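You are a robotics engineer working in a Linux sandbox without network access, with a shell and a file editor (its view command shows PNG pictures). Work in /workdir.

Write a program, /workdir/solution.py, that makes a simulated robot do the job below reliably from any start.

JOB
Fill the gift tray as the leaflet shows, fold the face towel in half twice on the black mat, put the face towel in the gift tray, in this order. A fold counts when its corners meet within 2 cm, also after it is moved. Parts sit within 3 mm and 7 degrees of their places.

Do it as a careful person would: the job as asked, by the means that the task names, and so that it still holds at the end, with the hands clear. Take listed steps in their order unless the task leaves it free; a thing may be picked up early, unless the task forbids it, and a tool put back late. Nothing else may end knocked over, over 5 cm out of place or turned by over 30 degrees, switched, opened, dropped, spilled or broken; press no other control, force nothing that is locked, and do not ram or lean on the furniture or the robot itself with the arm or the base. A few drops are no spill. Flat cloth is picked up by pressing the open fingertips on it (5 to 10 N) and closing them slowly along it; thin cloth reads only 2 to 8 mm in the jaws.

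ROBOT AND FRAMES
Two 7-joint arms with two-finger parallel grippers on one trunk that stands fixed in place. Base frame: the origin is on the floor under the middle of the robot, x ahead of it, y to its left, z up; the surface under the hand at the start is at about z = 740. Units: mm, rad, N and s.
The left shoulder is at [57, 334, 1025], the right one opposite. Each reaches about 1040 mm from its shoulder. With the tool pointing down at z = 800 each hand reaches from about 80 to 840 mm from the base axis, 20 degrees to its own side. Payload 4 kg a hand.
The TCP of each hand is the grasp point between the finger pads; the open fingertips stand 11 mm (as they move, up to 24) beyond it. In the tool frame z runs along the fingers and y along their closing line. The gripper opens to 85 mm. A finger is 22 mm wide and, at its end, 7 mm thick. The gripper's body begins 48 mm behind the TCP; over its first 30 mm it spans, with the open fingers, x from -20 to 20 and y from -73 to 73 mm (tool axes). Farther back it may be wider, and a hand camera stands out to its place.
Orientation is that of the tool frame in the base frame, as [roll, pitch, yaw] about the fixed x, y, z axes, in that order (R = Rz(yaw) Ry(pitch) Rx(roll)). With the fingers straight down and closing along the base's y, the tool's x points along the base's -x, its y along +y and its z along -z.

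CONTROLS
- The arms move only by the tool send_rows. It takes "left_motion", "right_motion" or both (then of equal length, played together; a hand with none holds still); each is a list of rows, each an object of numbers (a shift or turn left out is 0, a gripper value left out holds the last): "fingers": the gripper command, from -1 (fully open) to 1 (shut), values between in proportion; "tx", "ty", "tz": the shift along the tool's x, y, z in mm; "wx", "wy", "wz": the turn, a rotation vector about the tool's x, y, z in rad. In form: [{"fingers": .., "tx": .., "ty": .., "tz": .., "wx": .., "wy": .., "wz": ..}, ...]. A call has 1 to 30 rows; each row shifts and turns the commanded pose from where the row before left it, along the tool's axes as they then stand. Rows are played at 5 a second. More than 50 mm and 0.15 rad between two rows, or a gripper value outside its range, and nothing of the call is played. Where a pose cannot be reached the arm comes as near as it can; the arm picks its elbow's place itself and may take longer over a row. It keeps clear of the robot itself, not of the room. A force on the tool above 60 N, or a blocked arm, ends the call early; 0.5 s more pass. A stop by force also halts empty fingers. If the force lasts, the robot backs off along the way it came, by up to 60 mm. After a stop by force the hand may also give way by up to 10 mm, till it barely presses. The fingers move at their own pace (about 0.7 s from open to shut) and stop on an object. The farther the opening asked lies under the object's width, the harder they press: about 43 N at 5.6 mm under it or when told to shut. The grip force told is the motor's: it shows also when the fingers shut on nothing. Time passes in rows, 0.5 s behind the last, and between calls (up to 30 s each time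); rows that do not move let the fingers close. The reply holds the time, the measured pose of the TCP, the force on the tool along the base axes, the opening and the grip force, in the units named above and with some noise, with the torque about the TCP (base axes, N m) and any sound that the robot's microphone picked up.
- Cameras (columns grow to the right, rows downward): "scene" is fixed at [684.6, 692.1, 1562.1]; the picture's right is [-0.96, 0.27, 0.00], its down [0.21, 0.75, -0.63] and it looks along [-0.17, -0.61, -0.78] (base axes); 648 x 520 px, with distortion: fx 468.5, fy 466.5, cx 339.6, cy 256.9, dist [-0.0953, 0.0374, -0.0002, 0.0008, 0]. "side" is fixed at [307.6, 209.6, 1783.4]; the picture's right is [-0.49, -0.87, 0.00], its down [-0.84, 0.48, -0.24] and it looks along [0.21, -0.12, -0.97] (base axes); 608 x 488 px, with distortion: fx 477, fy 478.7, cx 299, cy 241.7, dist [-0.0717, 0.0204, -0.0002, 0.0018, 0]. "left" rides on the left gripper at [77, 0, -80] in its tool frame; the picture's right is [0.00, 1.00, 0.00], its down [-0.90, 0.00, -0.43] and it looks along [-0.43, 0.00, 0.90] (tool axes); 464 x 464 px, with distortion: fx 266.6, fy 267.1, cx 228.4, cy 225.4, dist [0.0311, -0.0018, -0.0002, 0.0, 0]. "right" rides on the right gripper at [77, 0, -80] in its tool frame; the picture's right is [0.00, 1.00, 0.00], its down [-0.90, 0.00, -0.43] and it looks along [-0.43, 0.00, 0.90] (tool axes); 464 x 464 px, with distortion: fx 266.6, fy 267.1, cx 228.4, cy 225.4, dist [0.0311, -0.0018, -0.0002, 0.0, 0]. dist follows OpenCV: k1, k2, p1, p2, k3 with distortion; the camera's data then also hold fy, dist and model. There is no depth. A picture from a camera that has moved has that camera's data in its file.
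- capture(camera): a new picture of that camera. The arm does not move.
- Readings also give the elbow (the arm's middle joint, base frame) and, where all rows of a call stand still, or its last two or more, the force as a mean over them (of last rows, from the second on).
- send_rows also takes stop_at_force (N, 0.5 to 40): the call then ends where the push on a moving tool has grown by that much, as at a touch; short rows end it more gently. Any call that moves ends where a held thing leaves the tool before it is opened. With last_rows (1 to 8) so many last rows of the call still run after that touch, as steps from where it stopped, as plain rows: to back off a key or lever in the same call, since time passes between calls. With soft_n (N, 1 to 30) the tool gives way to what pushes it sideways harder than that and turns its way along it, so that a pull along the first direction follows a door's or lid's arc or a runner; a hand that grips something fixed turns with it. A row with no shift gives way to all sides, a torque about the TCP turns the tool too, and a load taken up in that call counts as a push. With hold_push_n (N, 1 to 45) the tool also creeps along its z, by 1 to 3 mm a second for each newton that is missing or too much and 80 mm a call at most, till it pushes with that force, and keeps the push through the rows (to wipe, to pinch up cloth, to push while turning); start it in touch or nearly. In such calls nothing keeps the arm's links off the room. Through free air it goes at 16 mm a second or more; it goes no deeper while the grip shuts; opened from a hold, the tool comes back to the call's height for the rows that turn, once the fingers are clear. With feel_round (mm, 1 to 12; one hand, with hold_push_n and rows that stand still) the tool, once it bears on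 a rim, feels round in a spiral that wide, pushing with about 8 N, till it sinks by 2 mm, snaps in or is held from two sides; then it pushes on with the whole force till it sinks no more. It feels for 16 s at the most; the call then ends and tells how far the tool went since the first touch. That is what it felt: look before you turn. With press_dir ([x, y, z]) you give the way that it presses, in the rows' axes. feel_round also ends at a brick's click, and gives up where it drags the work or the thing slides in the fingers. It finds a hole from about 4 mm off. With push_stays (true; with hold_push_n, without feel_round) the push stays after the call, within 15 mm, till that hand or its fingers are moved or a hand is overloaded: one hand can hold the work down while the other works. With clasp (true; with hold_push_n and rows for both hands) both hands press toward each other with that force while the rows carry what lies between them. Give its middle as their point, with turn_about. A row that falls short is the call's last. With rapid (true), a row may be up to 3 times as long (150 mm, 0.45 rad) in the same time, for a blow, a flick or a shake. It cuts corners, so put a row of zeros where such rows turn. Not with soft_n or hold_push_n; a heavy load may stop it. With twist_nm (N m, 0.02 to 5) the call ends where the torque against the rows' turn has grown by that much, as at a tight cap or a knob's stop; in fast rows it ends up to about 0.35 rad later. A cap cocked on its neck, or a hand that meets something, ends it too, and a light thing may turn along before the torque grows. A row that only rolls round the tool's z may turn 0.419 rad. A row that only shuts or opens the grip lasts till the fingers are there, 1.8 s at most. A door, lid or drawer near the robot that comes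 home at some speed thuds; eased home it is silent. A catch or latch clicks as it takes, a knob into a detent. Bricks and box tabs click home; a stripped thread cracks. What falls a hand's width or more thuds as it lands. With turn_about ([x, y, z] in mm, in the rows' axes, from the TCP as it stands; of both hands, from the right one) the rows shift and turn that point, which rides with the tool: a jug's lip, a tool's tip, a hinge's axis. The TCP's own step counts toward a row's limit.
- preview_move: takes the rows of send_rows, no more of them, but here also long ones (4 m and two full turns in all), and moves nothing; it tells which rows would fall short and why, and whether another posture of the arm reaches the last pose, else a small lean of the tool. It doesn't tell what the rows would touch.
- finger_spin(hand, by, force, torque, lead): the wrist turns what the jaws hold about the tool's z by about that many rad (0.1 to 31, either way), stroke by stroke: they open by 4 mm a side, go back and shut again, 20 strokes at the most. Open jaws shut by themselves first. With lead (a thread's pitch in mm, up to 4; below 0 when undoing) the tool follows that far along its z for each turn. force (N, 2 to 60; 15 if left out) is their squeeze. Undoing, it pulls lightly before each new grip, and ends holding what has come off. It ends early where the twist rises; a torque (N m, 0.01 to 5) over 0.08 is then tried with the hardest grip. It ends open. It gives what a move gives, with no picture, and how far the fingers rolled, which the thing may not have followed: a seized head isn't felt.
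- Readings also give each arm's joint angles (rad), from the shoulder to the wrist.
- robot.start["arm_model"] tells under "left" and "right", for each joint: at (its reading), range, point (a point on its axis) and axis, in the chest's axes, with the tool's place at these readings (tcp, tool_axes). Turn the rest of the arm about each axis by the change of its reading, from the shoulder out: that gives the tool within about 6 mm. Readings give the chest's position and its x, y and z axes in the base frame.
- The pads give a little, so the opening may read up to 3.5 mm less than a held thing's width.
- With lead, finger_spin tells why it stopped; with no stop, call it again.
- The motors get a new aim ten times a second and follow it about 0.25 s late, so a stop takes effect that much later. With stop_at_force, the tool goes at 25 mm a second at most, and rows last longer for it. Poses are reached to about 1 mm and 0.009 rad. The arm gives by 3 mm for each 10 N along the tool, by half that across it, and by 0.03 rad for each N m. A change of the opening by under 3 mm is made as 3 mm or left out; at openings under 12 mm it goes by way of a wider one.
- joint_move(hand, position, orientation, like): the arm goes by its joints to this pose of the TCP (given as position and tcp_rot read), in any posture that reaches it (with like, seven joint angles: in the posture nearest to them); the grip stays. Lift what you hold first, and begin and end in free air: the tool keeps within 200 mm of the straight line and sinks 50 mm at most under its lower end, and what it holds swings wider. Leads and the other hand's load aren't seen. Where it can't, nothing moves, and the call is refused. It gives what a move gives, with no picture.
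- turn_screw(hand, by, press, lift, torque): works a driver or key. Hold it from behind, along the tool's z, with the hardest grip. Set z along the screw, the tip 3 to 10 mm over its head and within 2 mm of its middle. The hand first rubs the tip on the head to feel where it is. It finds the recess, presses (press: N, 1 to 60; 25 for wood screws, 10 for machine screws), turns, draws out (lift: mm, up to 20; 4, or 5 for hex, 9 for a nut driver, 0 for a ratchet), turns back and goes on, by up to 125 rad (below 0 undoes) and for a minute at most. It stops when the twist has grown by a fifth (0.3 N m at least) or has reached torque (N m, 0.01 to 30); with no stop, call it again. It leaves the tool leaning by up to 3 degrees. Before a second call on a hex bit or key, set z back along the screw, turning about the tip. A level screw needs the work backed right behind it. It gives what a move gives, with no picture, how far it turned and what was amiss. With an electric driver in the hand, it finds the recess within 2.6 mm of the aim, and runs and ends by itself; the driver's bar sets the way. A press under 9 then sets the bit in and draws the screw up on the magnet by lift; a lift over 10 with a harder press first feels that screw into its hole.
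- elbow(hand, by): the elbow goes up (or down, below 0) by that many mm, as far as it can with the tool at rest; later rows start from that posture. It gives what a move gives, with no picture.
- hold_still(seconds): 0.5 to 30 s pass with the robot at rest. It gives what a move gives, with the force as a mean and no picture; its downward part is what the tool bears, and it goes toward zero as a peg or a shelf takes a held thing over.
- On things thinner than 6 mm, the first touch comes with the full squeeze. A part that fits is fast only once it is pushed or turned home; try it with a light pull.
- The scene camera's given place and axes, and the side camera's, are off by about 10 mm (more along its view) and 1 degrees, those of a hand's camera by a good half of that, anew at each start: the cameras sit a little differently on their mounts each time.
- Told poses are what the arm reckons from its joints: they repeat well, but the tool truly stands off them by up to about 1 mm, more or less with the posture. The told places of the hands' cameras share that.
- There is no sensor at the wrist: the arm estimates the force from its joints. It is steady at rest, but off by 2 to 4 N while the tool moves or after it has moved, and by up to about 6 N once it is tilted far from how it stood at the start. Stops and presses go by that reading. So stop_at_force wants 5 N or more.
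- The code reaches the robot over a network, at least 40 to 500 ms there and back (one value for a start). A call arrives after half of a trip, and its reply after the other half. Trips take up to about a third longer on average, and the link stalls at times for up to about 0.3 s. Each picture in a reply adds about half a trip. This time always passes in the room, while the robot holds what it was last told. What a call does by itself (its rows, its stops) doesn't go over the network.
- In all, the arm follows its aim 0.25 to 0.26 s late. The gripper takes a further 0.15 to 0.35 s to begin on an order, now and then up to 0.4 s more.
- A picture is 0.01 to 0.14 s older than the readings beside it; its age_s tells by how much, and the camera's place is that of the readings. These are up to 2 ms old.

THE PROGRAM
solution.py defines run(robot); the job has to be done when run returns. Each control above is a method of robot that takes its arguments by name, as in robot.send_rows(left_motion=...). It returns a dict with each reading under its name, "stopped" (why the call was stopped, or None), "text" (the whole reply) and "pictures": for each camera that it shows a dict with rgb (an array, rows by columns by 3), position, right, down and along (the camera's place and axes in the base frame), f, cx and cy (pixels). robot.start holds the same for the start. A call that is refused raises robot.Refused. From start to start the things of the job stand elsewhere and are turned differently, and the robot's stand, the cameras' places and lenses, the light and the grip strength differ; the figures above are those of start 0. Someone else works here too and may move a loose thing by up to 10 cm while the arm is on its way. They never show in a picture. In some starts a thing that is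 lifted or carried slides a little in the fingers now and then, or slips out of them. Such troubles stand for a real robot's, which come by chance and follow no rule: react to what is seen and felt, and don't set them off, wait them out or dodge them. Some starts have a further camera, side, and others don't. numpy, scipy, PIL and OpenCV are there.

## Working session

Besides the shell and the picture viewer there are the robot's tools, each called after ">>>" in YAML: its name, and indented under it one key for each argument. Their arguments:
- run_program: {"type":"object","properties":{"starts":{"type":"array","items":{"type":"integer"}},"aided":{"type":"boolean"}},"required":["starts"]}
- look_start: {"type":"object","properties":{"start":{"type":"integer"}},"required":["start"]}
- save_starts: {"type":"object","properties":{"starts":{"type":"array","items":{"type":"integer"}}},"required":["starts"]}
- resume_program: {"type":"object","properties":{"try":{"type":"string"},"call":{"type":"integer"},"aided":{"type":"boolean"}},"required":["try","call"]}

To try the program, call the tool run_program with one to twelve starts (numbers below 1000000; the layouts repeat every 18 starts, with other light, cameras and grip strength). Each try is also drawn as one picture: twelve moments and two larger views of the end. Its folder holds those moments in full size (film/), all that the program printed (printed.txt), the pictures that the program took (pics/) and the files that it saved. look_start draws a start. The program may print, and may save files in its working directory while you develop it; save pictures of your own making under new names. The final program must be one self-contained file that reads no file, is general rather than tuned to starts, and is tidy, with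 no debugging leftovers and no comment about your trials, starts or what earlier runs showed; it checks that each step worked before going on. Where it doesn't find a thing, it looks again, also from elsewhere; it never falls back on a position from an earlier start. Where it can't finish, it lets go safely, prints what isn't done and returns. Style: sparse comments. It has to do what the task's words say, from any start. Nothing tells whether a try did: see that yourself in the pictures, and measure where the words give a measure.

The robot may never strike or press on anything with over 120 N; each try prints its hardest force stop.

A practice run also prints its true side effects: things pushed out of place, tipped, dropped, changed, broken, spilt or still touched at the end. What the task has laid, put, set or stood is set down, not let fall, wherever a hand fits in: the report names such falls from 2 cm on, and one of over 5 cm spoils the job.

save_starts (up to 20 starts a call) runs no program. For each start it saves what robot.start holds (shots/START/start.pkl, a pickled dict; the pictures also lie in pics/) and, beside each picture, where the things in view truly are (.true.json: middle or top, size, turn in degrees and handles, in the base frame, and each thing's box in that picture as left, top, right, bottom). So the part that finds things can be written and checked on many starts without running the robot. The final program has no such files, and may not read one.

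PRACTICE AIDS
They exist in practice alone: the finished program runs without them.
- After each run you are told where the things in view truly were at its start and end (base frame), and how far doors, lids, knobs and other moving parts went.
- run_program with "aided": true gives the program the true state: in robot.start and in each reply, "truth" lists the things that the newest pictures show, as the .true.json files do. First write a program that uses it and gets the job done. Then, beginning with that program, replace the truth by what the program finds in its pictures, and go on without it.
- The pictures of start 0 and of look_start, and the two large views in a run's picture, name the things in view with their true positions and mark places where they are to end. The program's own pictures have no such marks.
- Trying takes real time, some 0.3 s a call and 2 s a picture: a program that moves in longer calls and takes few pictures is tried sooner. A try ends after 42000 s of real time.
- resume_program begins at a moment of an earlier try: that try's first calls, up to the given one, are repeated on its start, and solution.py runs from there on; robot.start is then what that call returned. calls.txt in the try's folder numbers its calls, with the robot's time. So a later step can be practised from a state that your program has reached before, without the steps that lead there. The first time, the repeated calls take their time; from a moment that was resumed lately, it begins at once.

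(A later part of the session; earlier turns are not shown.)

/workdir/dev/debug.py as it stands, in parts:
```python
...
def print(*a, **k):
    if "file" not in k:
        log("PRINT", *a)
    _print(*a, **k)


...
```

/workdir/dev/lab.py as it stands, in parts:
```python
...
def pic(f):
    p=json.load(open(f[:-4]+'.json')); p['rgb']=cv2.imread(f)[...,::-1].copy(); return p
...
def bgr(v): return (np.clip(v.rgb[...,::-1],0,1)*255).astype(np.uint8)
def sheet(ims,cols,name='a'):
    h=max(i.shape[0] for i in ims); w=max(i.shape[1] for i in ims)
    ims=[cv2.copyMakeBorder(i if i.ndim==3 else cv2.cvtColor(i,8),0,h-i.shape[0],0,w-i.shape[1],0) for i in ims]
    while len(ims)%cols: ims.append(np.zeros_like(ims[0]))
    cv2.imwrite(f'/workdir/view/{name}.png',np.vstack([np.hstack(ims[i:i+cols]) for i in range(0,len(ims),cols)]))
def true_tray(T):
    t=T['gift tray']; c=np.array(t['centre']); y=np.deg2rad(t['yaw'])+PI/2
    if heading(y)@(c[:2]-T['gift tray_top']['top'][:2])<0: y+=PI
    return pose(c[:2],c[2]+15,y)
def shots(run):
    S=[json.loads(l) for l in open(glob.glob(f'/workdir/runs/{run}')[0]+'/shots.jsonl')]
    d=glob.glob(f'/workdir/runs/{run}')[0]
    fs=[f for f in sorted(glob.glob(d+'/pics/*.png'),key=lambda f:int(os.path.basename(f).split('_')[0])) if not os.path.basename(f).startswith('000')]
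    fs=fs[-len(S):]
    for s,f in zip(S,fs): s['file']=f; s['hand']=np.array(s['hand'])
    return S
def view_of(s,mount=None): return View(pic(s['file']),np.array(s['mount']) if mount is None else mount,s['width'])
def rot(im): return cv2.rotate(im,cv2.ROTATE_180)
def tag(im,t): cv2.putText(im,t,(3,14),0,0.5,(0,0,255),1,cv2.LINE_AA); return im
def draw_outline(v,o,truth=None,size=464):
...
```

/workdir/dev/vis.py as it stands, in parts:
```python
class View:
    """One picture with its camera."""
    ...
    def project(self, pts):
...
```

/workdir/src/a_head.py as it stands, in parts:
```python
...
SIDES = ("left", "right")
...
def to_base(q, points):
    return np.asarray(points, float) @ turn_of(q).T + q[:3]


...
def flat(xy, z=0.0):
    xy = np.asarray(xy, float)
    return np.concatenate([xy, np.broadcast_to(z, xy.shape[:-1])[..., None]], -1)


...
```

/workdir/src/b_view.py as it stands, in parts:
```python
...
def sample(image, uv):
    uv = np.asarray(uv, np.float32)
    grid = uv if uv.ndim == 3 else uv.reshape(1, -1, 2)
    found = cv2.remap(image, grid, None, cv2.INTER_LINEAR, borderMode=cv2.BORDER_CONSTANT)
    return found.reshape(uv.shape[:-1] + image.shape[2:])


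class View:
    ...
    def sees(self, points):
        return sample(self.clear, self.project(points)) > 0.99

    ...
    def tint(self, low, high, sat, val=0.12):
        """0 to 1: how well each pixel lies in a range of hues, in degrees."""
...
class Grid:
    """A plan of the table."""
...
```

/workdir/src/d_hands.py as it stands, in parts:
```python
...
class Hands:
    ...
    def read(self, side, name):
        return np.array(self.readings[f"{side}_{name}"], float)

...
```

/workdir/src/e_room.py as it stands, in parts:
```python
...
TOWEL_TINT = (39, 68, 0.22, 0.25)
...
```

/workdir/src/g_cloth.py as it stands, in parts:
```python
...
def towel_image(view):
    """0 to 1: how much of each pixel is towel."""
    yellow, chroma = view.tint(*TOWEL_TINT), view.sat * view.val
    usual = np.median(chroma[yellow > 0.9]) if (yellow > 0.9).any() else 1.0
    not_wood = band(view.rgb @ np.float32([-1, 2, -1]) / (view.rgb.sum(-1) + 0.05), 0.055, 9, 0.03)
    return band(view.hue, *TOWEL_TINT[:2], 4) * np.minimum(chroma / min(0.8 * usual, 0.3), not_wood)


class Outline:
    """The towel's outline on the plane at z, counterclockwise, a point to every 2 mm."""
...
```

```bash
cd /workdir && for s in 7; do echo "=== $s"; grep -E "PRINT|STRIP|PACKET|creep|flat\?|lower corner|laid" runs/021_start$s/log.txt | cut -c1-230; done
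```

```text
=== 7
 457.9    flat? [<392,-83 @50 f2.8>, <639,-72 @134 f5.2>, <634,286 @-131 f1.1>, <380,269 @-39 f2.2>] [-2.68  8.06  4.37  2.45] 1.04 [-13.    -1.03]
 488.7    creep -1.22 -3.45 [464.5 258.4] [473.5 -53.1] TRUE [[467,280,757],[406,272,743],[415,-76,748],[476,-73,758]] open 0.51 top 772.0 sides [63,348,62,353]
 502.1 STRIP [131.   366.74] 357.25 [128.84 124.32] 0.96 AB 5 CD 6 AD 349 BC 348 AC 353 BD 344 B-A [ -1  -5 -13] C-D [ -5  -4 -17] D-A [  15 -349    8]
 515.4    lower corner [411.97 -59.15] <421,-68 @60 f5.1> TRUE [[412,83,879],[427,105,859],[416,-61,746],[420,-57,764]] open 0.29 top 883.0 sides [33,201,19,181]
 518.5    creep 0.59 [471.9 -15.7] TRUE [[422,-7,785],[431,11,779],[416,-61,746],[418,-57,759]] open 0.26 top 799.0 sides [21,81,14,56]
 528.7 PACKET [132.8  192.38] 188.83 [132.75 129.6 ] 0.94 AB 35 CD 3 AD 19 BC 18 AC 18 BD 16 B-A [-18  30  15] C-D [-1 -3 -8] D-A [-11  16  -4]
 558.7    laid [-1.9 -1.   8.4] TRUE [[567,-339,782],[562,-307,809],[558,-336,788],[555,-330,791]] open 0.22 top 809.0 sides [42,36,7,17] AB 32 CD 7 AD 15 BC 29 AC 9 BD 24 B-A [-5 32 27] C-D [ 3 -6 -3] D-A [-12   9   9]
 567.5 PACKET [161.97 183.84] 180.21 [159.95 140.52] 0.88 AB 25 CD 25 AD 22 BC 32 AC 46 BD 18 B-A [-24   5  12] C-D [-22 -11  -8] D-A [-18 -12  -1]
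 567.5 PRINT face towel: its corners do not meet
 575.3    flat? [<570,-417 @83 f8.3>, <692,-304 @-168 f4.1>, <568,-192 @-92 f4.3>, <464,-279 @-7 f1.5>] [ -83.37 -182.63 -114.65 -176.33] 0.32 [  49.45 -398.91]
 734.0    flat? [<390,-81 @49 f2.3>, <638,-71 @133 f9.9>, <635,283 @-132 f1.7>, <383,279 @-47 f2.8>] [-1.76  3.47  2.56 10.  ] 1.04 [-12.49   1.59]
 785.8    flat? [<380,-77 @44 f3.0>, <636,-80 @131 f2.2>, <635,280 @-134 f1.2>, <380,280 @-47 f4.5>] [5.67 9.85 4.39 6.92] 1.04 [-16.3   -0.16]
 813.3    creep -5.18 -9.81 [464.7 258.1] [469.2 -56.1] TRUE [[408,-74,745],[470,-73,757],[467,271,767],[409,281,743]] open 0.53 top 771.0 sides [63,344,64,355]
 826.6 STRIP [132.8  366.29] 357.15 [128.  124.8] 0.96 AB 11 CD 2 AD 354 BC 348 AC 352 BD 350 B-A [10  4 21] C-D [ 1 -2  8] D-A [  2 354  -2]
 845.1    lower corner [403.67 -58.83] <408,-57 @45 f8.1> TRUE [[407,-57,745],[417,-52,765],[411,74,882],[415,96,857]] open 0.29 top 882.0 sides [23,172,34,190]
 848.2    creep 6.93 [458.7  -6.4] TRUE [[407,-56,745],[414,-50,762],[414,-6,791],[415,13,768]] open 0.27 top 800.0 sides [19,53,30,73]
 850.5    creep 0.49 [458.8 -13.4] TRUE [[407,-56,745],[414,-51,762],[415,-13,791],[416,8,768]] open 0.27 top 800.0 sides [19,48,31,69]
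 860.6 PACKET [134.18 186.72] 183.06 [131.48 129.63] 0.94 AB 6 CD 17 AD 8 BC 12 AC 11 BD 6 B-A [5 4 8] C-D [  8 -15  -6] D-A [ 1  8 23]
 891.1    laid [-2.2 -0.7 10. ] TRUE [[557,-348,783],[567,-337,800],[564,-329,816],[554,-314,813]] open 0.21 top 816.0 sides [23,18,18,45] AB 15 CD 18 AD 34 BC 9 AC 20 BD 26 B-A [10 11 17] C-D [ 10 -15   3] D-A [-3 34 30]
 900.4 PACKET [160.95 189.84] 182.46 [158.97 137.28] 0.86 AB 17 CD 34 AD 35 BC 27 AC 43 BD 25 B-A [14 10  9] C-D [ 31 -15  -5] D-A [ 8 34 21]
 900.4 PRINT face towel: its corners do not meet
1075.5 PRINT face towel: it slipped out of the fingers
1217.6 PRINT face towel: the towel's corner is not where it was
1337.2    flat? [<357,-64 @46 f5.2>, <608,-83 @127 f2.2>, <637,276 @-135 f1.3>, <383,276 @-42 f1.8>] [ 2.22 10.22  4.4  -9.6 ] 1.0 [-27.57   0.6 ]
1365.5    creep -0.37 -0.63 [467.3 268.4] [442.5 -44.7] TRUE [[474,285,764],[412,289,747],[376,-63,748],[442,-63,758]] open 0.52 top 772.0 sides [64,354,67,350]
1382.2 STRIP [134.3  367.45] 353.45 [129.4  125.29] 0.94 AB 7 CD 13 AD 345 BC 351 AC 354 BD 342 B-A [-6 -3 -7] C-D [-10  -8 -13] D-A [ -29 -344    6]
1403.9    lower corner [375.85 -43.56] <378,-50 @43 f0.8> TRUE [[397,88,877],[391,81,873],[381,-46,749],[390,-38,761]] open 0.29 top 893.0 sides [10,178,17,171]
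1407.0    creep 2.74 [434.8  -4.4] TRUE [[393,2,789],[388,-7,785],[382,-46,749],[388,-37,755]] open 0.26 top 812.0 sides [11,53,12,52]
1419.8 PACKET [134.83 192.46] 190.15 [128.67 131.58] 0.93 AB 27 CD 10 AD 27 BC 6 AC 22 BD 5 B-A [-12  24  13] C-D [-6 -8 -3] D-A [-7 26  2]
1457.1    laid [-1.6 -2.  10.3] TRUE [[562,-333,778],[555,-319,805],[548,-329,782],[556,-326,787]] open 0.23 top 805.0 sides [31,26,10,13] AB 16 CD 9 AD 9 BC 12 AC 15 BD 7 B-A [-7 14 27] C-D [-8 -3 -5] D-A [-6  7  9]
1467.2 PACKET [168.93 182.71] 182.05 [167.19 141.67] 0.86 AB 19 CD 24 AD 37 BC 42 AC 60 BD 18 B-A [-19  -1  11] C-D [-20 -13  -7] D-A [-36  -8   8]
1467.2 PRINT face towel: its corners do not meet
1631.1 PRINT face towel: the towel's corner is not where it was
1732.2 PRINT face towel: the towel's corner is not where it was
1851.9    flat? [<394,-90 @48 f3.0>, <639,-88 @128 f2.6>, <641,272 @-130 f1.3>, <391,255 @-40 f2.3>] [-5.86 10.09  0.59 -5.08] 1.02 [ -7.89 -13.6 ]
1886.7    creep 7.52 -3.09 [472.5 252.1] [470.4 -62.3] TRUE [[416,268,751],[474,273,758],[473,-82,757],[404,-82,746]] open 0.51 top 773.0 sides [59,355,70,350]
1889.2    creep 4.33 -0.55 [464.5 251.7] [470.1 -62.1] TRUE [[418,269,751],[466,272,757],[473,-82,757],[404,-82,746]] open 0.51 top 773.0 sides [48,354,70,351]
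1891.8    creep 0.97 -2.73 [460.1 252. ] [470.6 -61.9] TRUE [[418,269,751],[462,273,757],[473,-82,756],[404,-82,746]] open 0.51 top 773.0 sides [45,355,70,351]
1910.9 STRIP [133.64 368.03] 357.33 [129.5  123.51] 0.95 AB 4 CD 15 AD 352 BC 349 AC 346 BD 355 B-A [3 3 5] C-D [14  6 20] D-A [ -14 -352   -4]
1929.0    lower corner [403.17 -63.68] <403,-70 @44 f6.5> TRUE [[419,83,863],[420,77,878],[417,-64,766],[404,-70,746]] open 0.31 top 887.0 sides [16,180,25,193]
1932.1    creep 7.87 [457.4 -21.5] TRUE [[414,-10,767],[415,-14,788],[415,-63,764],[404,-70,746]] open 0.28 top 808.0 sides [21,55,22,64]
1934.4    creep 1.44 [457.2 -29.1] TRUE [[414,-13,767],[417,-16,787],[415,-64,764],[404,-70,746]] open 0.27 top 809.0 sides [20,53,22,62]
1943.2 PACKET [133.46 187.71] 183.8 [132.8  128.05] 0.95 AB 37 CD 9 AD 36 BC 6 AC 31 BD 11 B-A [  8 -36   2] C-D [7 5 8] D-A [ -3 -36 -16]
1976.1    laid [-1.  -1.9  9.5] TRUE [[554,-300,793],[562,-326,817],[560,-343,798],[556,-354,774]] open 0.21 top 817.0 sides [36,26,27,57] AB 27 CD 12 AD 54 BC 17 AC 43 BD 29 B-A [  8 -26  24] C-D [ 4 11 24] D-A [  2 -54 -19]
1986.1 PACKET [160.5  190.61] 182.88 [158.26 138.2 ] 0.87 AB 43 CD 24 AD 41 BC 21 AC 36 BD 45 B-A [ 37 -21  -6] C-D [22 10  8] D-A [ -3 -41 -22]
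1986.1 PRINT face towel: its corners do not meet
1986.1 PRINT Not done: the face towel does not lie folded in the tray
```

```bash
cd /workdir && cat dev/t_raw.py; cat dev/t_tw.py; cat dev/lab.py; ls runs/021_start7/pics | head -5; python - <<'E'
import json
for i,l in enumerate(open('runs/021_start7/shots.jsonl')):
    d=json.loads(l)
    if 480<d['t']<580: print(i,d['t'],d['side'],[round(x,2) for x in d['hand']])
E
```

```text
# t_raw.py RUN 'python index list or slice' : raw pictures, scene ones cropped on the towel
exec(open('/workdir/dev/lab.py').read())
size=int(os.environ.get('SZ',300)); cols=int(os.environ.get('COLS',5)); crop=int(os.environ.get('CROP',170))
ims=[]
for arg in sys.argv[1:]:
    run,_,sel=arg.partition(':')
    S=shots(run); only=os.environ.get('ONLY')
    if only: S=[s for s in S if s['side'][0] in only]
    if sel: S=eval(f'[S[i] for i in [{sel}]]') if ':' not in sel else eval(f'S[{sel}]')
    for s in S:
        im=cv2.imread(s['file'])
        if s['side']=='scene':
            v=View(pic(s['file']),np.zeros(6)); uv=v.project(np.array(s['truth']['face towel']['centre']))
            im=cv2.getRectSubPix(im,(crop,crop),tuple(map(float,uv)))
        else: im=rot(im)
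        ims.append(tag(cv2.resize(im,(size,size),interpolation=cv2.INTER_AREA if im.shape[0]>size else cv2.INTER_CUBIC),f"{s['t']:.0f}{s['side'][0]}"))
sheet(ims,cols); print(len(ims))
# t_tw.py RUN [first [count [size]]]: pictures of the towel phase
exec(open('/workdir/dev/lab.py').read())
ims=[]
size=int(os.environ.get('SZ',300)); cols=int(os.environ.get('COLS',5))
for arg in sys.argv[1:]:
    run,_,sel=arg.partition(':')
    L=open(glob.glob(f'/workdir/runs/{run}')[0]+'/log.txt').read().split('\n')
    t0=min([float(l.split()[0]) for l in L if " overview " in l] or [0]) if any("calibrated" in l for l in L) else 0
    S=[s for s in shots(run) if s['t']>=t0-0.1]
    if sel: S=eval(f'[S[i] for i in [{sel}]]') if ':' not in sel else eval(f'S[{sel}]')
    for s in S:
        if s['side']=='scene':
            im=cv2.imread(s['file']); p=pic(s['file']); v=View(p,np.zeros(6)); c=s['truth']['black mat_top']['top']
            uv=v.project(np.array([c[0],c[1]+50,830.])); im=cv2.resize(cv2.getRectSubPix(im,(300,300),tuple(map(float,uv))),(size,size),interpolation=cv2.INTER_AREA)
        else:
            v=view_of(s)
            try: o=Outline(v,s['hand'][:2])
            except Trouble: o=None
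            im=draw_outline(v,o,s['truth'],size)
        ims.append(tag(im,f"{run[-2:]} {s['t']:.0f}{s['side'][0]}"))
sheet(ims,cols); print(len(ims))
import glob,json,os,pickle,sys,time
from itertools import combinations
for _f in sorted(glob.glob('/workdir/src/*.py')): exec(open(_f).read())
exec(open('/workdir/dev/debug.py').read()); _D['offline']=True; print=_print
np.set_printoptions(precision=2,suppress=True,linewidth=200)
def pic(f):
    p=json.load(open(f[:-4]+'.json')); p['rgb']=cv2.imread(f)[...,::-1].copy(); return p
def views(run,side,mount,sel=None,**k):
    fs=[f for f in sorted(glob.glob(f'{run}/pics/*_{side}.png')) if not os.path.basename(f).startswith('000')]
    return [View(pic(f),mount,**k) for f in (fs if sel is None else [fs[i] for i in sel])]
def bgr(v): return (np.clip(v.rgb[...,::-1],0,1)*255).astype(np.uint8)
def sheet(ims,cols,name='a'):
    h=max(i.shape[0] for i in ims); w=max(i.shape[1] for i in ims)
    ims=[cv2.copyMakeBorder(i if i.ndim==3 else cv2.cvtColor(i,8),0,h-i.shape[0],0,w-i.shape[1],0) for i in ims]
    while len(ims)%cols: ims.append(np.zeros_like(ims[0]))
    cv2.imwrite(f'/workdir/view/{name}.png',np.vstack([np.hstack(ims[i:i+cols]) for i in range(0,len(ims),cols)]))
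def true_tray(T):
    t=T['gift tray']; c=np.array(t['centre']); y=np.deg2rad(t['yaw'])+PI/2
    if heading(y)@(c[:2]-T['gift tray_top']['top'][:2])<0: y+=PI
    return pose(c[:2],c[2]+15,y)
def shots(run):
    S=[json.loads(l) for l in open(glob.glob(f'/workdir/runs/{run}')[0]+'/shots.jsonl')]
    d=glob.glob(f'/workdir/runs/{run}')[0]
    fs=[f for f in sorted(glob.glob(d+'/pics/*.png'),key=lambda f:int(os.path.basename(f).split('_')[0])) if not os.path.basename(f).startswith('000')]
    fs=fs[-len(S):]
    for s,f in zip(S,fs): s['file']=f; s['hand']=np.array(s['hand'])
    return S
def view_of(s,mount=None): return View(pic(s['file']),np.array(s['mount']) if mount is None else mount,s['width'])
def rot(im): return cv2.rotate(im,cv2.ROTATE_180)
def tag(im,t): cv2.putText(im,t,(3,14),0,0.5,(0,0,255),1,cv2.LINE_AA); return im
def draw_outline(v,o,truth=None,size=464):
    k=size/464; im=cv2.resize(rot(bgr(v)),(size,size),interpolation=cv2.INTER_AREA)
    P=lambda xy,z=CLOTH_Z: np.round((463-v.project(flat(xy,z)))*k).astype(int)
    if o is not None:
      for p,s in zip(P(o.points[::2]),o.seen[::2]): cv2.circle(im,tuple(p),0,(0,160,0) if s else (255,0,255),-1)
      for c in o.corners():
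        if c.flaw<9:
            p=P(c.place); cv2.line(im,tuple(p),tuple(P(c.place+c.inward*21)),(255,0,0),1); cv2.putText(im,f'{c.flaw:.1f}',tuple(p+[4,-4]),0,0.42,(255,255,0),1,cv2.LINE_AA)
    if truth and 'face towel' in truth:
        for i,c in enumerate(truth['face towel']['own_corners']):
            p=P(np.array(c[:2]),c[2]); cv2.circle(im,tuple(p),3,(0,0,255),1); cv2.putText(im,'ABCD'[i],tuple(p+[-12,12]),0,0.4,(0,0,255),1,cv2.LINE_AA)
    return im
000_left.json
000_left.png
000_right.json
000_right.png
000_scene.json
61 488.7 left [464.5, 258.4, 781.0, 1.62, -0.0, 0.0]
62 488.7 right [473.5, -53.1, 782.0, -1.52, 0.0, 0.0]
63 502.1 left [533.5, 103.1, 1009.4, -0.0, -0.0, -0.01]
64 511.0 scene [0, 0, 0, 0, 0, 0]
65 515.4 left [462.5, 73.3, 883.9, 0.02, 0.0, -0.03]
66 518.5 left [471.9, -15.7, 794.6, 0.02, 0.0, -0.01]
67 528.7 left [523.2, 34.6, 1010.7, 0.01, 0.0, 0.0]
68 530.7 right [506.6, -275.0, 1100.3, -0.01, 0.0, -0.0]
69 544.6 scene [0, 0, 0, 0, 0, 0]
70 552.5 scene [0, 0, 0, 0, 0, 0]
71 558.7 scene [0, 0, 0, 0, 0, 0]
72 567.5 right [607.1, -299.2, 1009.5, -0.04, 0.01, 0.0]
73 571.8 left [488.8, 100.5, 1140.2, -0.0, 0.0, 0.0]
74 575.3 right [536.6, -269.0, 1180.7, -0.01, 0.0, 0.0]
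```

```bash
cd /workdir && CROP=170 SZ=400 COLS=4 python dev/t_raw.py 021_start7:61,63,64,65,66,67,69,70,71,72 && grep -E "^[0-9]+ (54[0-9]|55[0-9]|56[0-9])\." runs/021_start7/moves.txt | cut -c1-200
```

```text
10
262 540.1 right [460.6  -55.1  770.2    0.01  -0.     0.28] miss [ 0.6   0.06 15.7   0.01 -0.    0.  ] w 56.0 0.3 F [-0.2, 0.5, 1.2] j7 2.695 {'stop_at_force': 5} stopped in row 16 (right hand): the f
263 544.6 right [461.3  -51.7  774.1   -0.     0.01   0.29] miss [ 0.7   3.4   3.9  -0.01  0.01  0.01] w 10.4 24.9 F [0.4, 2.5, 8.4] j7 2.688 {'hold_push_n': 7} 
264 549.0 right [ 463.2    57.3  1049.      0.     -0.      0.28] miss [ 1.9  -1.   -5.1   0.   -0.01 -0.01] w 8.4 37.7 F [0.9, 0.4, -1.3] j7 2.4 {} 
265 552.5 right [ 516.8  -243.5  1038.9    -0.04   -0.19    0.21] miss [-0.22  0.24 -1.72  0.    0.    0.01] w 8.4 36.8 F [-1.1, -0.1, -1.1] j7 2.948 {} 
266 558.7 right [ 592.3  -325.9   789.1    -0.04   -0.19    0.21] miss [ 0.03 -0.57  4.48 -0.    0.    0.  ] w 8.4 36.9 F [-1.9, -1.0, 8.4] j7 2.922 {} 
267 562.9 right [ 592.5  -326.2   791.5    -0.04   -0.19    0.21] miss [ 0.2 -0.3  2.4  0.  -0.  -0. ] w 48.4 0.0 F [-0.6, -0.4, 0.3] j7 2.923 {} 
268 564.5 right [ 592.3  -325.8   820.9    -0.04   -0.19    0.21] miss [-0.2  0.4 -6.6 -0.   0.   0. ] w 48.4 0.0 F [0.0, -0.3, 0.1] j7 2.922 {} 
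269 565.8 right [ 592.1  -325.    901.7    -0.04   -0.19    0.2 ] miss [-0.2  0.8  0.8 -0.  -0.  -0. ] w 48.4 0.1 F [-0.9, -0.3, -0.3] j7 2.916 {} 
270 567.5 right [ 607.1  -299.2  1009.5    -0.04    0.01    0.  ] miss [-0.77 -0.33 -0.5   0.    0.01  0.  ] w 85.2 0.0 F [-1.3, -1.2, 0.0] j7 2.777 {} 
272 569.4 right [ 450.3  -328.2  1060.     -0.1    -0.     -0.01] miss [ 0.3   0.85  0.    0.   -0.   -0.01] w 85.2 0.0 F [0.3, 0.9, -0.9] j7 2.841 {} 
```

View /workdir/view/a.png

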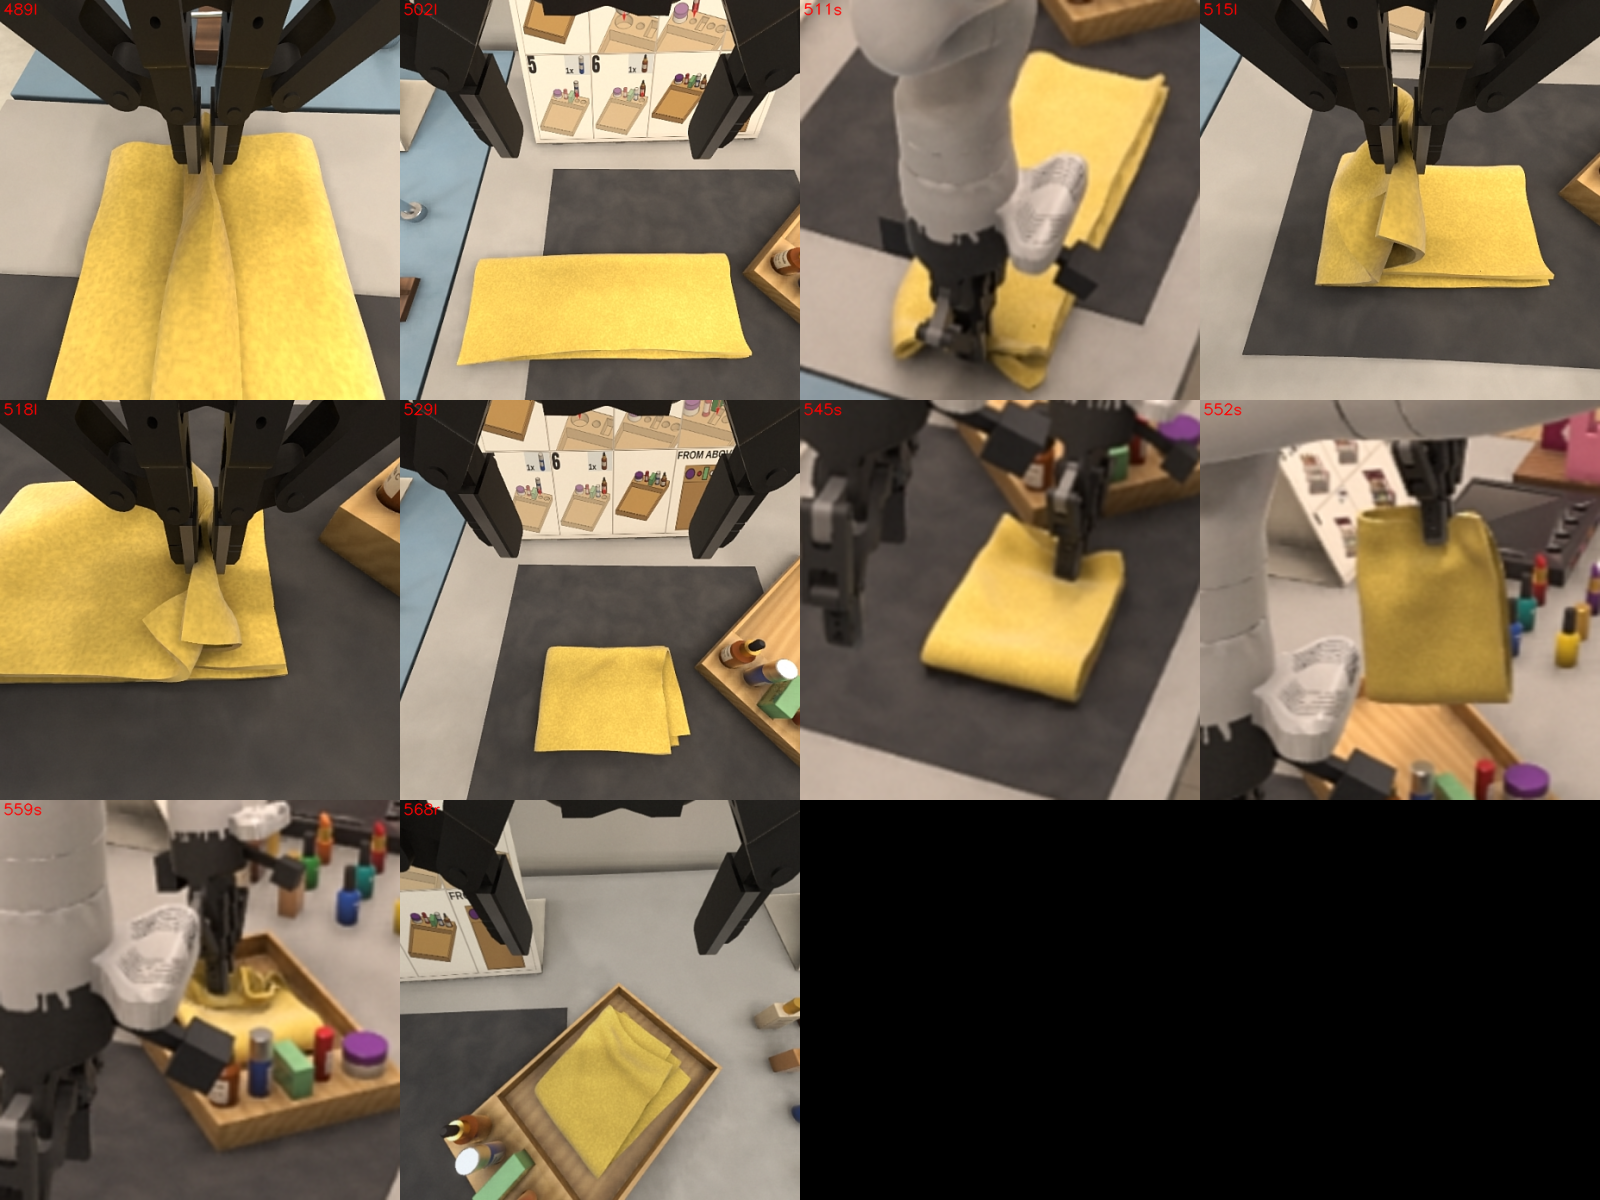

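```bash
cd /workdir && python - <<'E'
exec(open('/workdir/dev/lab.py').read())
S=shots('021_start6')
ims=[]
for t in (565.5,1145.9,1806.6,2029.7):
    s=min(S,key=lambda s:abs(s['t']-t)); v=view_of(s)
    ims+=[rot(bgr(v)),rot((towel_image(v)*255).astype(np.uint8))]
    try:
        o=Outline(v,s['hand'][:2]); ims.append(draw_outline(v,o,s['truth']))
    except Trouble: pass
    m=(v.tint(*TOWEL_TINT)>0.5); print(t,np.percentile(v.hue[m],[1,10,50,90,99]),np.percentile(v.sat[m],[1,10,50,90,99]),np.percentile(v.val[m],[1,10,50,90,99]))
sheet([cv2.resize(i,(380,380)) for i in ims],3)
E
```

```text
565.5 [39.27 42.5  61.27 67.81 67.98] [0.23 0.27 0.4  0.45 0.48] [0.38 0.92 0.95 1.   1.  ]
1145.9 [39.36 42.13 63.   67.7  67.97] [0.23 0.26 0.44 0.48 0.54] [0.37 0.86 0.96 1.01 1.01]
1806.6 [39.31 42.92 62.18 67.82 67.99] [0.23 0.26 0.39 0.45 0.47] [0.38 0.92 0.96 1.   1.  ]
2029.7 [39.4  41.88 64.31 67.79 67.98] [0.22 0.25 0.45 0.49 0.55] [0.39 0.86 0.98 1.01 1.01]
```

View /workdir/view/a.png

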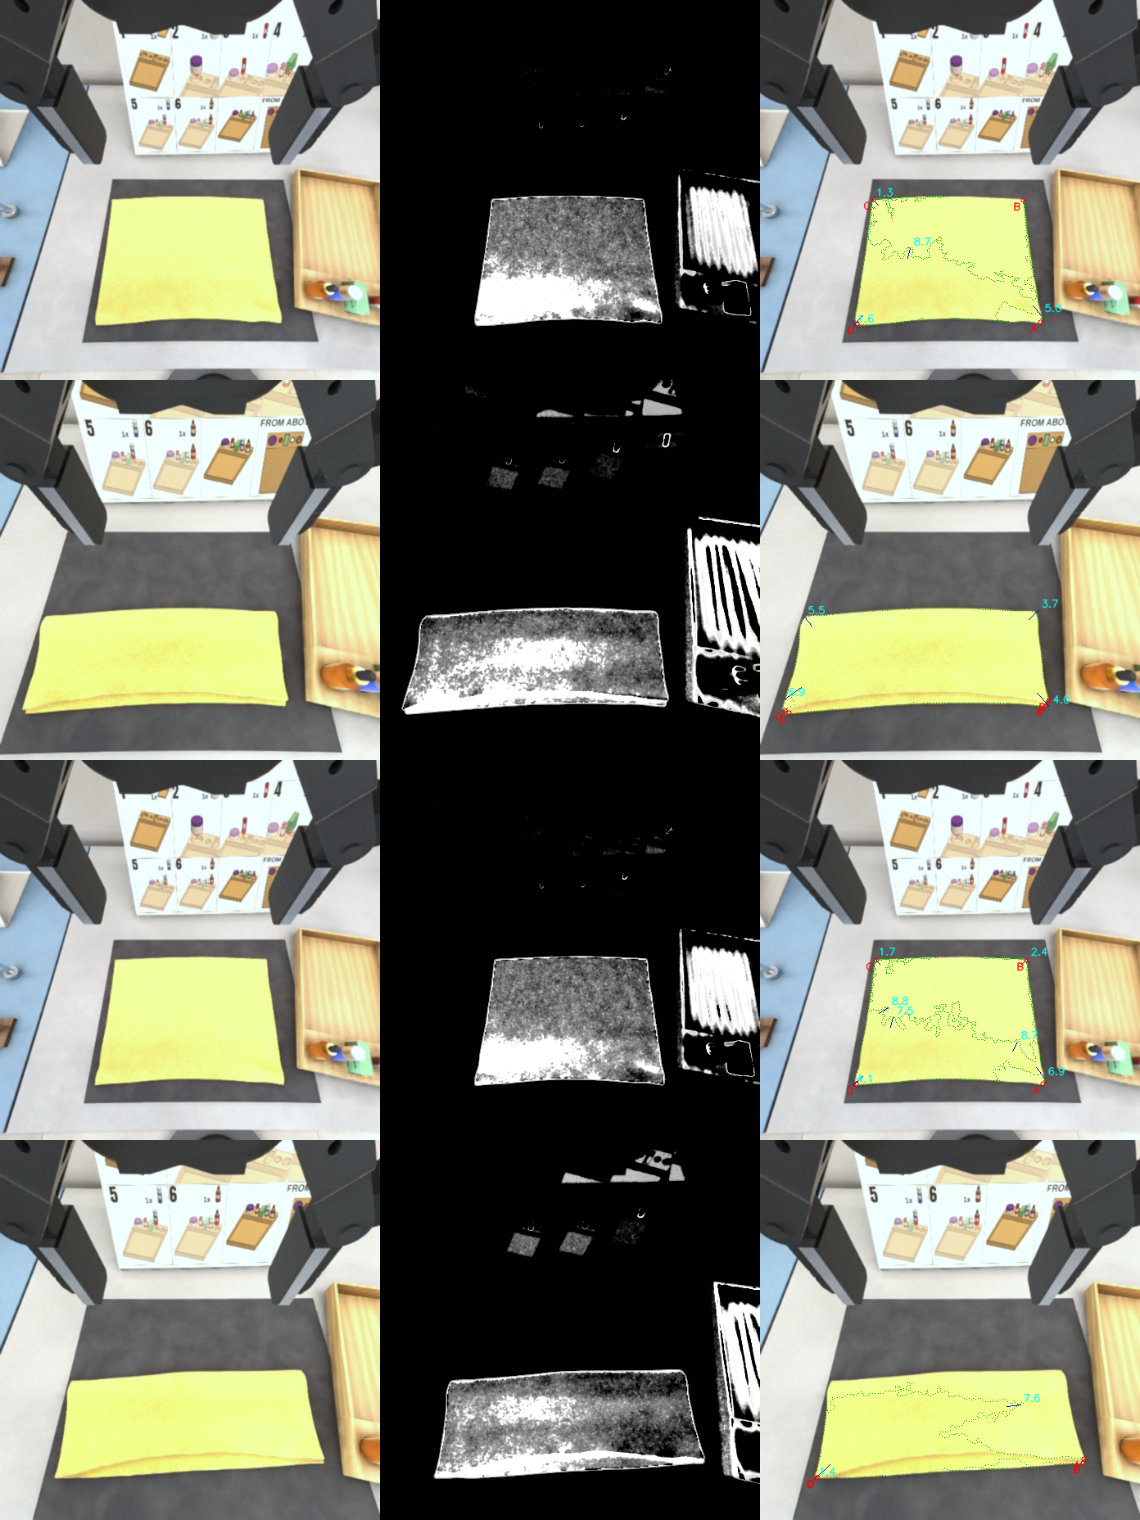

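>>> save_starts:
  starts: [1000,1001,1002,1003,1004,1005,1006,1007,1008,1009,1010,1011,1012,1013,1014,1015,1016,1017,1018,1019]

```text
shots/1000: start.pkl, pics/000_scene.true.json, pics/000_right.true.json, pics/000_left.true.json, pics/000_side.true.json
shots/1001: start.pkl, pics/000_scene.true.json, pics/000_right.true.json, pics/000_left.true.json, pics/000_side.true.json
shots/1002: start.pkl, pics/000_scene.true.json, pics/000_right.true.json, pics/000_left.true.json, pics/000_side.true.json
shots/1003: start.pkl, pics/000_scene.true.json, pics/000_right.true.json, pics/000_left.true.json, pics/000_side.true.json
shots/1004: start.pkl, pics/000_scene.true.json, pics/000_right.true.json, pics/000_left.true.json, pics/000_side.true.json
shots/1005: start.pkl, pics/000_scene.true.json, pics/000_right.true.json, pics/000_left.true.json, pics/000_side.true.json
shots/1006: start.pkl, pics/000_scene.true.json, pics/000_right.true.json, pics/000_left.true.json, pics/000_side.true.json
shots/1007: start.pkl, pics/000_scene.true.json, pics/000_right.true.json, pics/000_left.true.json, pics/000_side.true.json
shots/1008: start.pkl, pics/000_scene.true.json, pics/000_right.true.json, pics/000_left.true.json, pics/000_side.true.json
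shots/1009: start.pkl, pics/000_scene.true.json, pics/000_right.true.json, pics/000_left.true.json, pics/000_side.true.json
shots/1010: start.pkl, pics/000_scene.true.json, pics/000_right.true.json, pics/000_left.true.json, pics/000_side.true.json
shots/1011: start.pkl, pics/000_scene.true.json, pics/000_right.true.json, pics/000_left.true.json, pics/000_side.true.json
shots/1012: start.pkl, pics/000_scene.true.json, pics/000_right.true.json, pics/000_left.true.json, pics/000_side.true.json
shots/1013: start.pkl, pics/000_scene.true.json, pics/000_right.true.json, pics/000_left.true.json, pics/000_side.true.json
shots/1014: start.pkl, pics/000_scene.true.json, pics/000_right.true.json, pics/000_left.true.json, pics/000_side.true.json
shots/1015: start.pkl, pics/000_scene.true.json, pics/000_right.true.json, pics/000_left.true.json, pics/000_side.true.json
shots/1016: start.pkl, pics/000_scene.true.json, pics/000_right.true.json, pics/000_left.true.json, pics/000_side.true.json
shots/1017: start.pkl, pics/000_scene.true.json, pics/000_right.true.json, pics/000_left.true.json, pics/000_side.true.json
shots/1018: start.pkl, pics/000_scene.true.json, pics/000_right.true.json, pics/000_left.true.json, pics/000_side.true.json
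shots/1019: start.pkl, pics/000_scene.true.json, pics/000_right.true.json, pics/000_left.true.json, pics/000_side.true.json
```

>>> save_starts:
  starts: [1020,1021,1022,1023,1024,1025,1026,1027,1028,1029,1030,1031,1032,1033,1034,1035,1036,1037,1038,1039]

```text
shots/1020: start.pkl, pics/000_scene.true.json, pics/000_right.true.json, pics/000_left.true.json, pics/000_side.true.json
shots/1021: start.pkl, pics/000_scene.true.json, pics/000_right.true.json, pics/000_left.true.json, pics/000_side.true.json
shots/1022: start.pkl, pics/000_scene.true.json, pics/000_right.true.json, pics/000_left.true.json, pics/000_side.true.json
shots/1023: start.pkl, pics/000_scene.true.json, pics/000_right.true.json, pics/000_left.true.json, pics/000_side.true.json
shots/1024: start.pkl, pics/000_scene.true.json, pics/000_right.true.json, pics/000_left.true.json, pics/000_side.true.json
shots/1025: start.pkl, pics/000_scene.true.json, pics/000_right.true.json, pics/000_left.true.json, pics/000_side.true.json
shots/1026: start.pkl, pics/000_scene.true.json, pics/000_right.true.json, pics/000_left.true.json, pics/000_side.true.json
shots/1027: start.pkl, pics/000_scene.true.json, pics/000_right.true.json, pics/000_left.true.json, pics/000_side.true.json
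shots/1028: start.pkl, pics/000_scene.true.json, pics/000_right.true.json, pics/000_left.true.json, pics/000_side.true.json
shots/1029: start.pkl, pics/000_scene.true.json, pics/000_right.true.json, pics/000_left.true.json, pics/000_side.true.json
shots/1030: start.pkl, pics/000_scene.true.json, pics/000_right.true.json, pics/000_left.true.json, pics/000_side.true.json
shots/1031: start.pkl, pics/000_scene.true.json, pics/000_right.true.json, pics/000_left.true.json, pics/000_side.true.json
shots/1032: start.pkl, pics/000_scene.true.json, pics/000_right.true.json, pics/000_left.true.json, pics/000_side.true.json
shots/1033: start.pkl, pics/000_scene.true.json, pics/000_right.true.json, pics/000_left.true.json, pics/000_side.true.json
shots/1034: start.pkl, pics/000_scene.true.json, pics/000_right.true.json, pics/000_left.true.json, pics/000_side.true.json
shots/1035: start.pkl, pics/000_scene.true.json, pics/000_right.true.json, pics/000_left.true.json, pics/000_side.true.json
shots/1036: start.pkl, pics/000_scene.true.json, pics/000_right.true.json, pics/000_left.true.json, pics/000_side.true.json
shots/1037: start.pkl, pics/000_scene.true.json, pics/000_right.true.json, pics/000_left.true.json, pics/000_side.true.json
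shots/1038: start.pkl, pics/000_scene.true.json, pics/000_right.true.json, pics/000_left.true.json, pics/000_side.true.json
shots/1039: start.pkl, pics/000_scene.true.json, pics/000_right.true.json, pics/000_left.true.json, pics/000_side.true.json
```

```bash
cd /workdir && ls shots | wc -l && cat > dev/t_col.py <<'E'
exec(open('/workdir/dev/lab.py').read())
rows=[];ims=[]
for d in sorted(glob.glob('shots/*'),key=lambda d:int(d.split('/')[1])):
    for side in SIDES:
        f=f'{d}/pics/000_{side}.png'
        T=json.load(open(f[:-4]+'.true.json'))
        T=T if isinstance(T,list) else T.get('things',T)
        T={t['name']+('_top' if 'top' in t else ''):t for t in T}
        p=pic(f); v=View(p,np.zeros(6)); out=[d[6:],side[0]]
        raw=p['rgb']/255
        clip=(raw.max(2)>0.98)[v.clear>0].mean()
        grey=np.percentile(v.val[(v.sat<0.1)&(v.clear>0)],70)
        tw=wd=None
        if 'face towel' in T:
            c=np.array(T['face towel']['centre']); P=c+flat(Grid((-25,-25),(25,25),3).xy.reshape(-1,2))
            P=P[v.sees(P)]
            if len(P)>50: tw=v.project(P)
        if 'gift tray' in T and 'gift tray_top' in T:
            q=true_tray(T); P=to_base(q,flat(Grid((-110,-60),(50,60),4).xy.reshape(-1,2),-25)); P=P[v.sees(P)]
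            if len(P)>50: wd=v.project(P)
        s=f'{d[6:]:5s}{side[0]} clip {clip:.2f} grey {grey:.2f}'
        for uv in (tw,wd):
            if uv is None: s+=' |'+' '*44; continue
            rgb=sample(v.rgb,uv); s+=' | '+' '.join(f'{x:.2f}' for x in np.median(rgb,0))+' h '+' '.join(f'{x:.0f}' for x in np.percentile(sample(v.hue,uv),[5,50,95]))+' s '+' '.join(f'{x:.2f}' for x in np.percentile(sample(v.sat,uv),[5,50,95]))
        rows.append((grey,s,f))
rows.sort()
for r in rows[:8]+rows[40:46]+rows[-24:]: print(r[1])
sheet([tag(cv2.resize(rot(cv2.imread(r[2])),(300,300)),r[1][:6]) for r in rows[:5]+rows[-10:]],5)
E
python dev/t_col.py
```

```text
58
1010 l clip 0.00 grey 0.45 |                                             |                                            
15   l clip 0.00 grey 0.48 |                                             |                                            
3    l clip 0.00 grey 0.51 | 0.53 0.46 0.23 h 43 46 48 s 0.41 0.57 0.67 | 0.63 0.52 0.36 h 34 35 36 s 0.39 0.44 0.47
1027 r clip 0.00 grey 0.53 | 0.72 0.63 0.33 h 43 47 48 s 0.44 0.55 0.63 | 0.68 0.56 0.39 h 34 35 36 s 0.40 0.42 0.46
1017 r clip 0.00 grey 0.57 |                                             | 0.71 0.59 0.43 h 34 35 36 s 0.38 0.40 0.43
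1020 l clip 0.00 grey 0.57 | 0.56 0.49 0.25 h 44 46 47 s 0.51 0.57 0.62 | 0.66 0.54 0.38 h 34 35 36 s 0.40 0.42 0.44
1039 r clip 0.00 grey 0.58 |                                             | 0.73 0.61 0.43 h 34 35 36 s 0.38 0.40 0.43
1035 l clip 0.00 grey 0.59 | 0.65 0.57 0.29 h 45 46 48 s 0.48 0.57 0.64 |                                            
9    r clip 0.00 grey 0.65 |                                             | 0.77 0.64 0.46 h 34 35 36 s 0.37 0.40 0.43
1031 r clip 0.00 grey 0.65 |                                             | 0.85 0.71 0.50 h 35 36 37 s 0.37 0.40 0.44
1004 l clip 0.00 grey 0.65 | 0.69 0.61 0.31 h 44 47 50 s 0.46 0.55 0.64 |                                            
1026 l clip 0.00 grey 0.65 | 0.68 0.60 0.31 h 41 47 50 s 0.42 0.54 0.77 | 0.78 0.64 0.44 h 35 36 36 s 0.40 0.43 0.46
1014 r clip 0.00 grey 0.65 | 0.71 0.63 0.33 h 44 47 49 s 0.46 0.55 0.60 | 0.86 0.71 0.50 h 35 36 37 s 0.38 0.41 0.45
14   r clip 0.00 grey 0.65 |                                             | 0.75 0.64 0.48 h 35 36 39 s 0.32 0.36 0.41
1030 l clip 0.04 grey 0.75 |                                             |                                            
1022 r clip 0.01 grey 0.76 |                                             | 0.83 0.69 0.51 h 33 34 36 s 0.36 0.39 0.43
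1015 l clip 0.11 grey 0.76 | 0.97 0.92 0.47 h 43 55 63 s 0.33 0.51 0.69 |                                            
13   r clip 0.04 grey 0.77 |                                             | 0.95 0.80 0.58 h 34 35 37 s 0.35 0.38 0.41
1031 l clip 0.05 grey 0.77 | 0.92 0.82 0.43 h 44 47 52 s 0.47 0.53 0.61 |                                            
1000 l clip 0.03 grey 0.77 | 0.77 0.66 0.33 h 44 46 50 s 0.48 0.57 0.62 |                                            
6    r clip 0.06 grey 0.77 | 0.78 0.69 0.37 h 43 48 52 s 0.39 0.53 0.64 | 0.92 0.80 0.59 h 36 38 42 s 0.31 0.36 0.41
12   l clip 0.09 grey 0.77 | 0.83 0.73 0.39 h 44 46 51 s 0.47 0.55 0.62 |                                            
1002 l clip 0.03 grey 0.78 | 0.85 0.75 0.39 h 44 46 50 s 0.42 0.54 0.67 |                                            
8    l clip 0.11 grey 0.78 | 0.95 0.91 0.49 h 45 55 66 s 0.42 0.50 0.60 |                                            
5    r clip 0.00 grey 0.78 |                                             | 0.97 0.84 0.61 h 36 38 40 s 0.31 0.36 0.41
1038 l clip 0.14 grey 0.79 | 0.84 0.74 0.40 h 45 48 59 s 0.47 0.54 0.61 | 0.91 0.79 0.56 h 36 40 43 s 0.35 0.38 0.43
16   r clip 0.05 grey 0.80 |                                             | 0.98 0.82 0.61 h 33 35 39 s 0.33 0.37 0.41
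1004 r clip 0.14 grey 0.80 | 0.79 0.70 0.36 h 44 47 49 s 0.47 0.56 0.63 | 0.94 0.81 0.59 h 34 37 46 s 0.32 0.37 0.41
4    l clip 0.04 grey 0.80 | 0.87 0.77 0.44 h 44 46 53 s 0.39 0.50 0.62 |                                            
1027 l clip 0.10 grey 0.80 |                                             |                                            
1013 r clip 0.13 grey 0.80 | 0.79 0.69 0.36 h 43 47 59 s 0.39 0.55 0.69 | 0.93 0.84 0.60 h 38 44 53 s 0.28 0.35 0.42
1034 l clip 0.20 grey 0.81 | 0.95 0.85 0.46 h 45 48 61 s 0.44 0.50 0.62 |                                            
1013 l clip 0.11 grey 0.82 | 0.92 0.86 0.48 h 44 52 69 s 0.39 0.47 0.61 |                                            
1021 l clip 0.07 grey 0.82 | 0.81 0.72 0.36 h 43 46 59 s 0.41 0.56 0.65 |                                            
2    r clip 0.13 grey 0.83 | 0.84 0.74 0.38 h 43 47 53 s 0.40 0.55 0.62 | 0.90 0.77 0.58 h 35 36 38 s 0.32 0.36 0.39
1023 l clip 0.00 grey 0.84 |                                             |                                            
1    r clip 0.18 grey 0.85 | 0.92 0.84 0.45 h 41 49 65 s 0.36 0.50 0.65 | 0.96 0.91 0.67 h 44 51 60 s 0.25 0.30 0.37
6    l clip 0.22 grey 0.91 | 0.94 0.87 0.42 h 45 53 68 s 0.40 0.53 0.61 |                                            
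```

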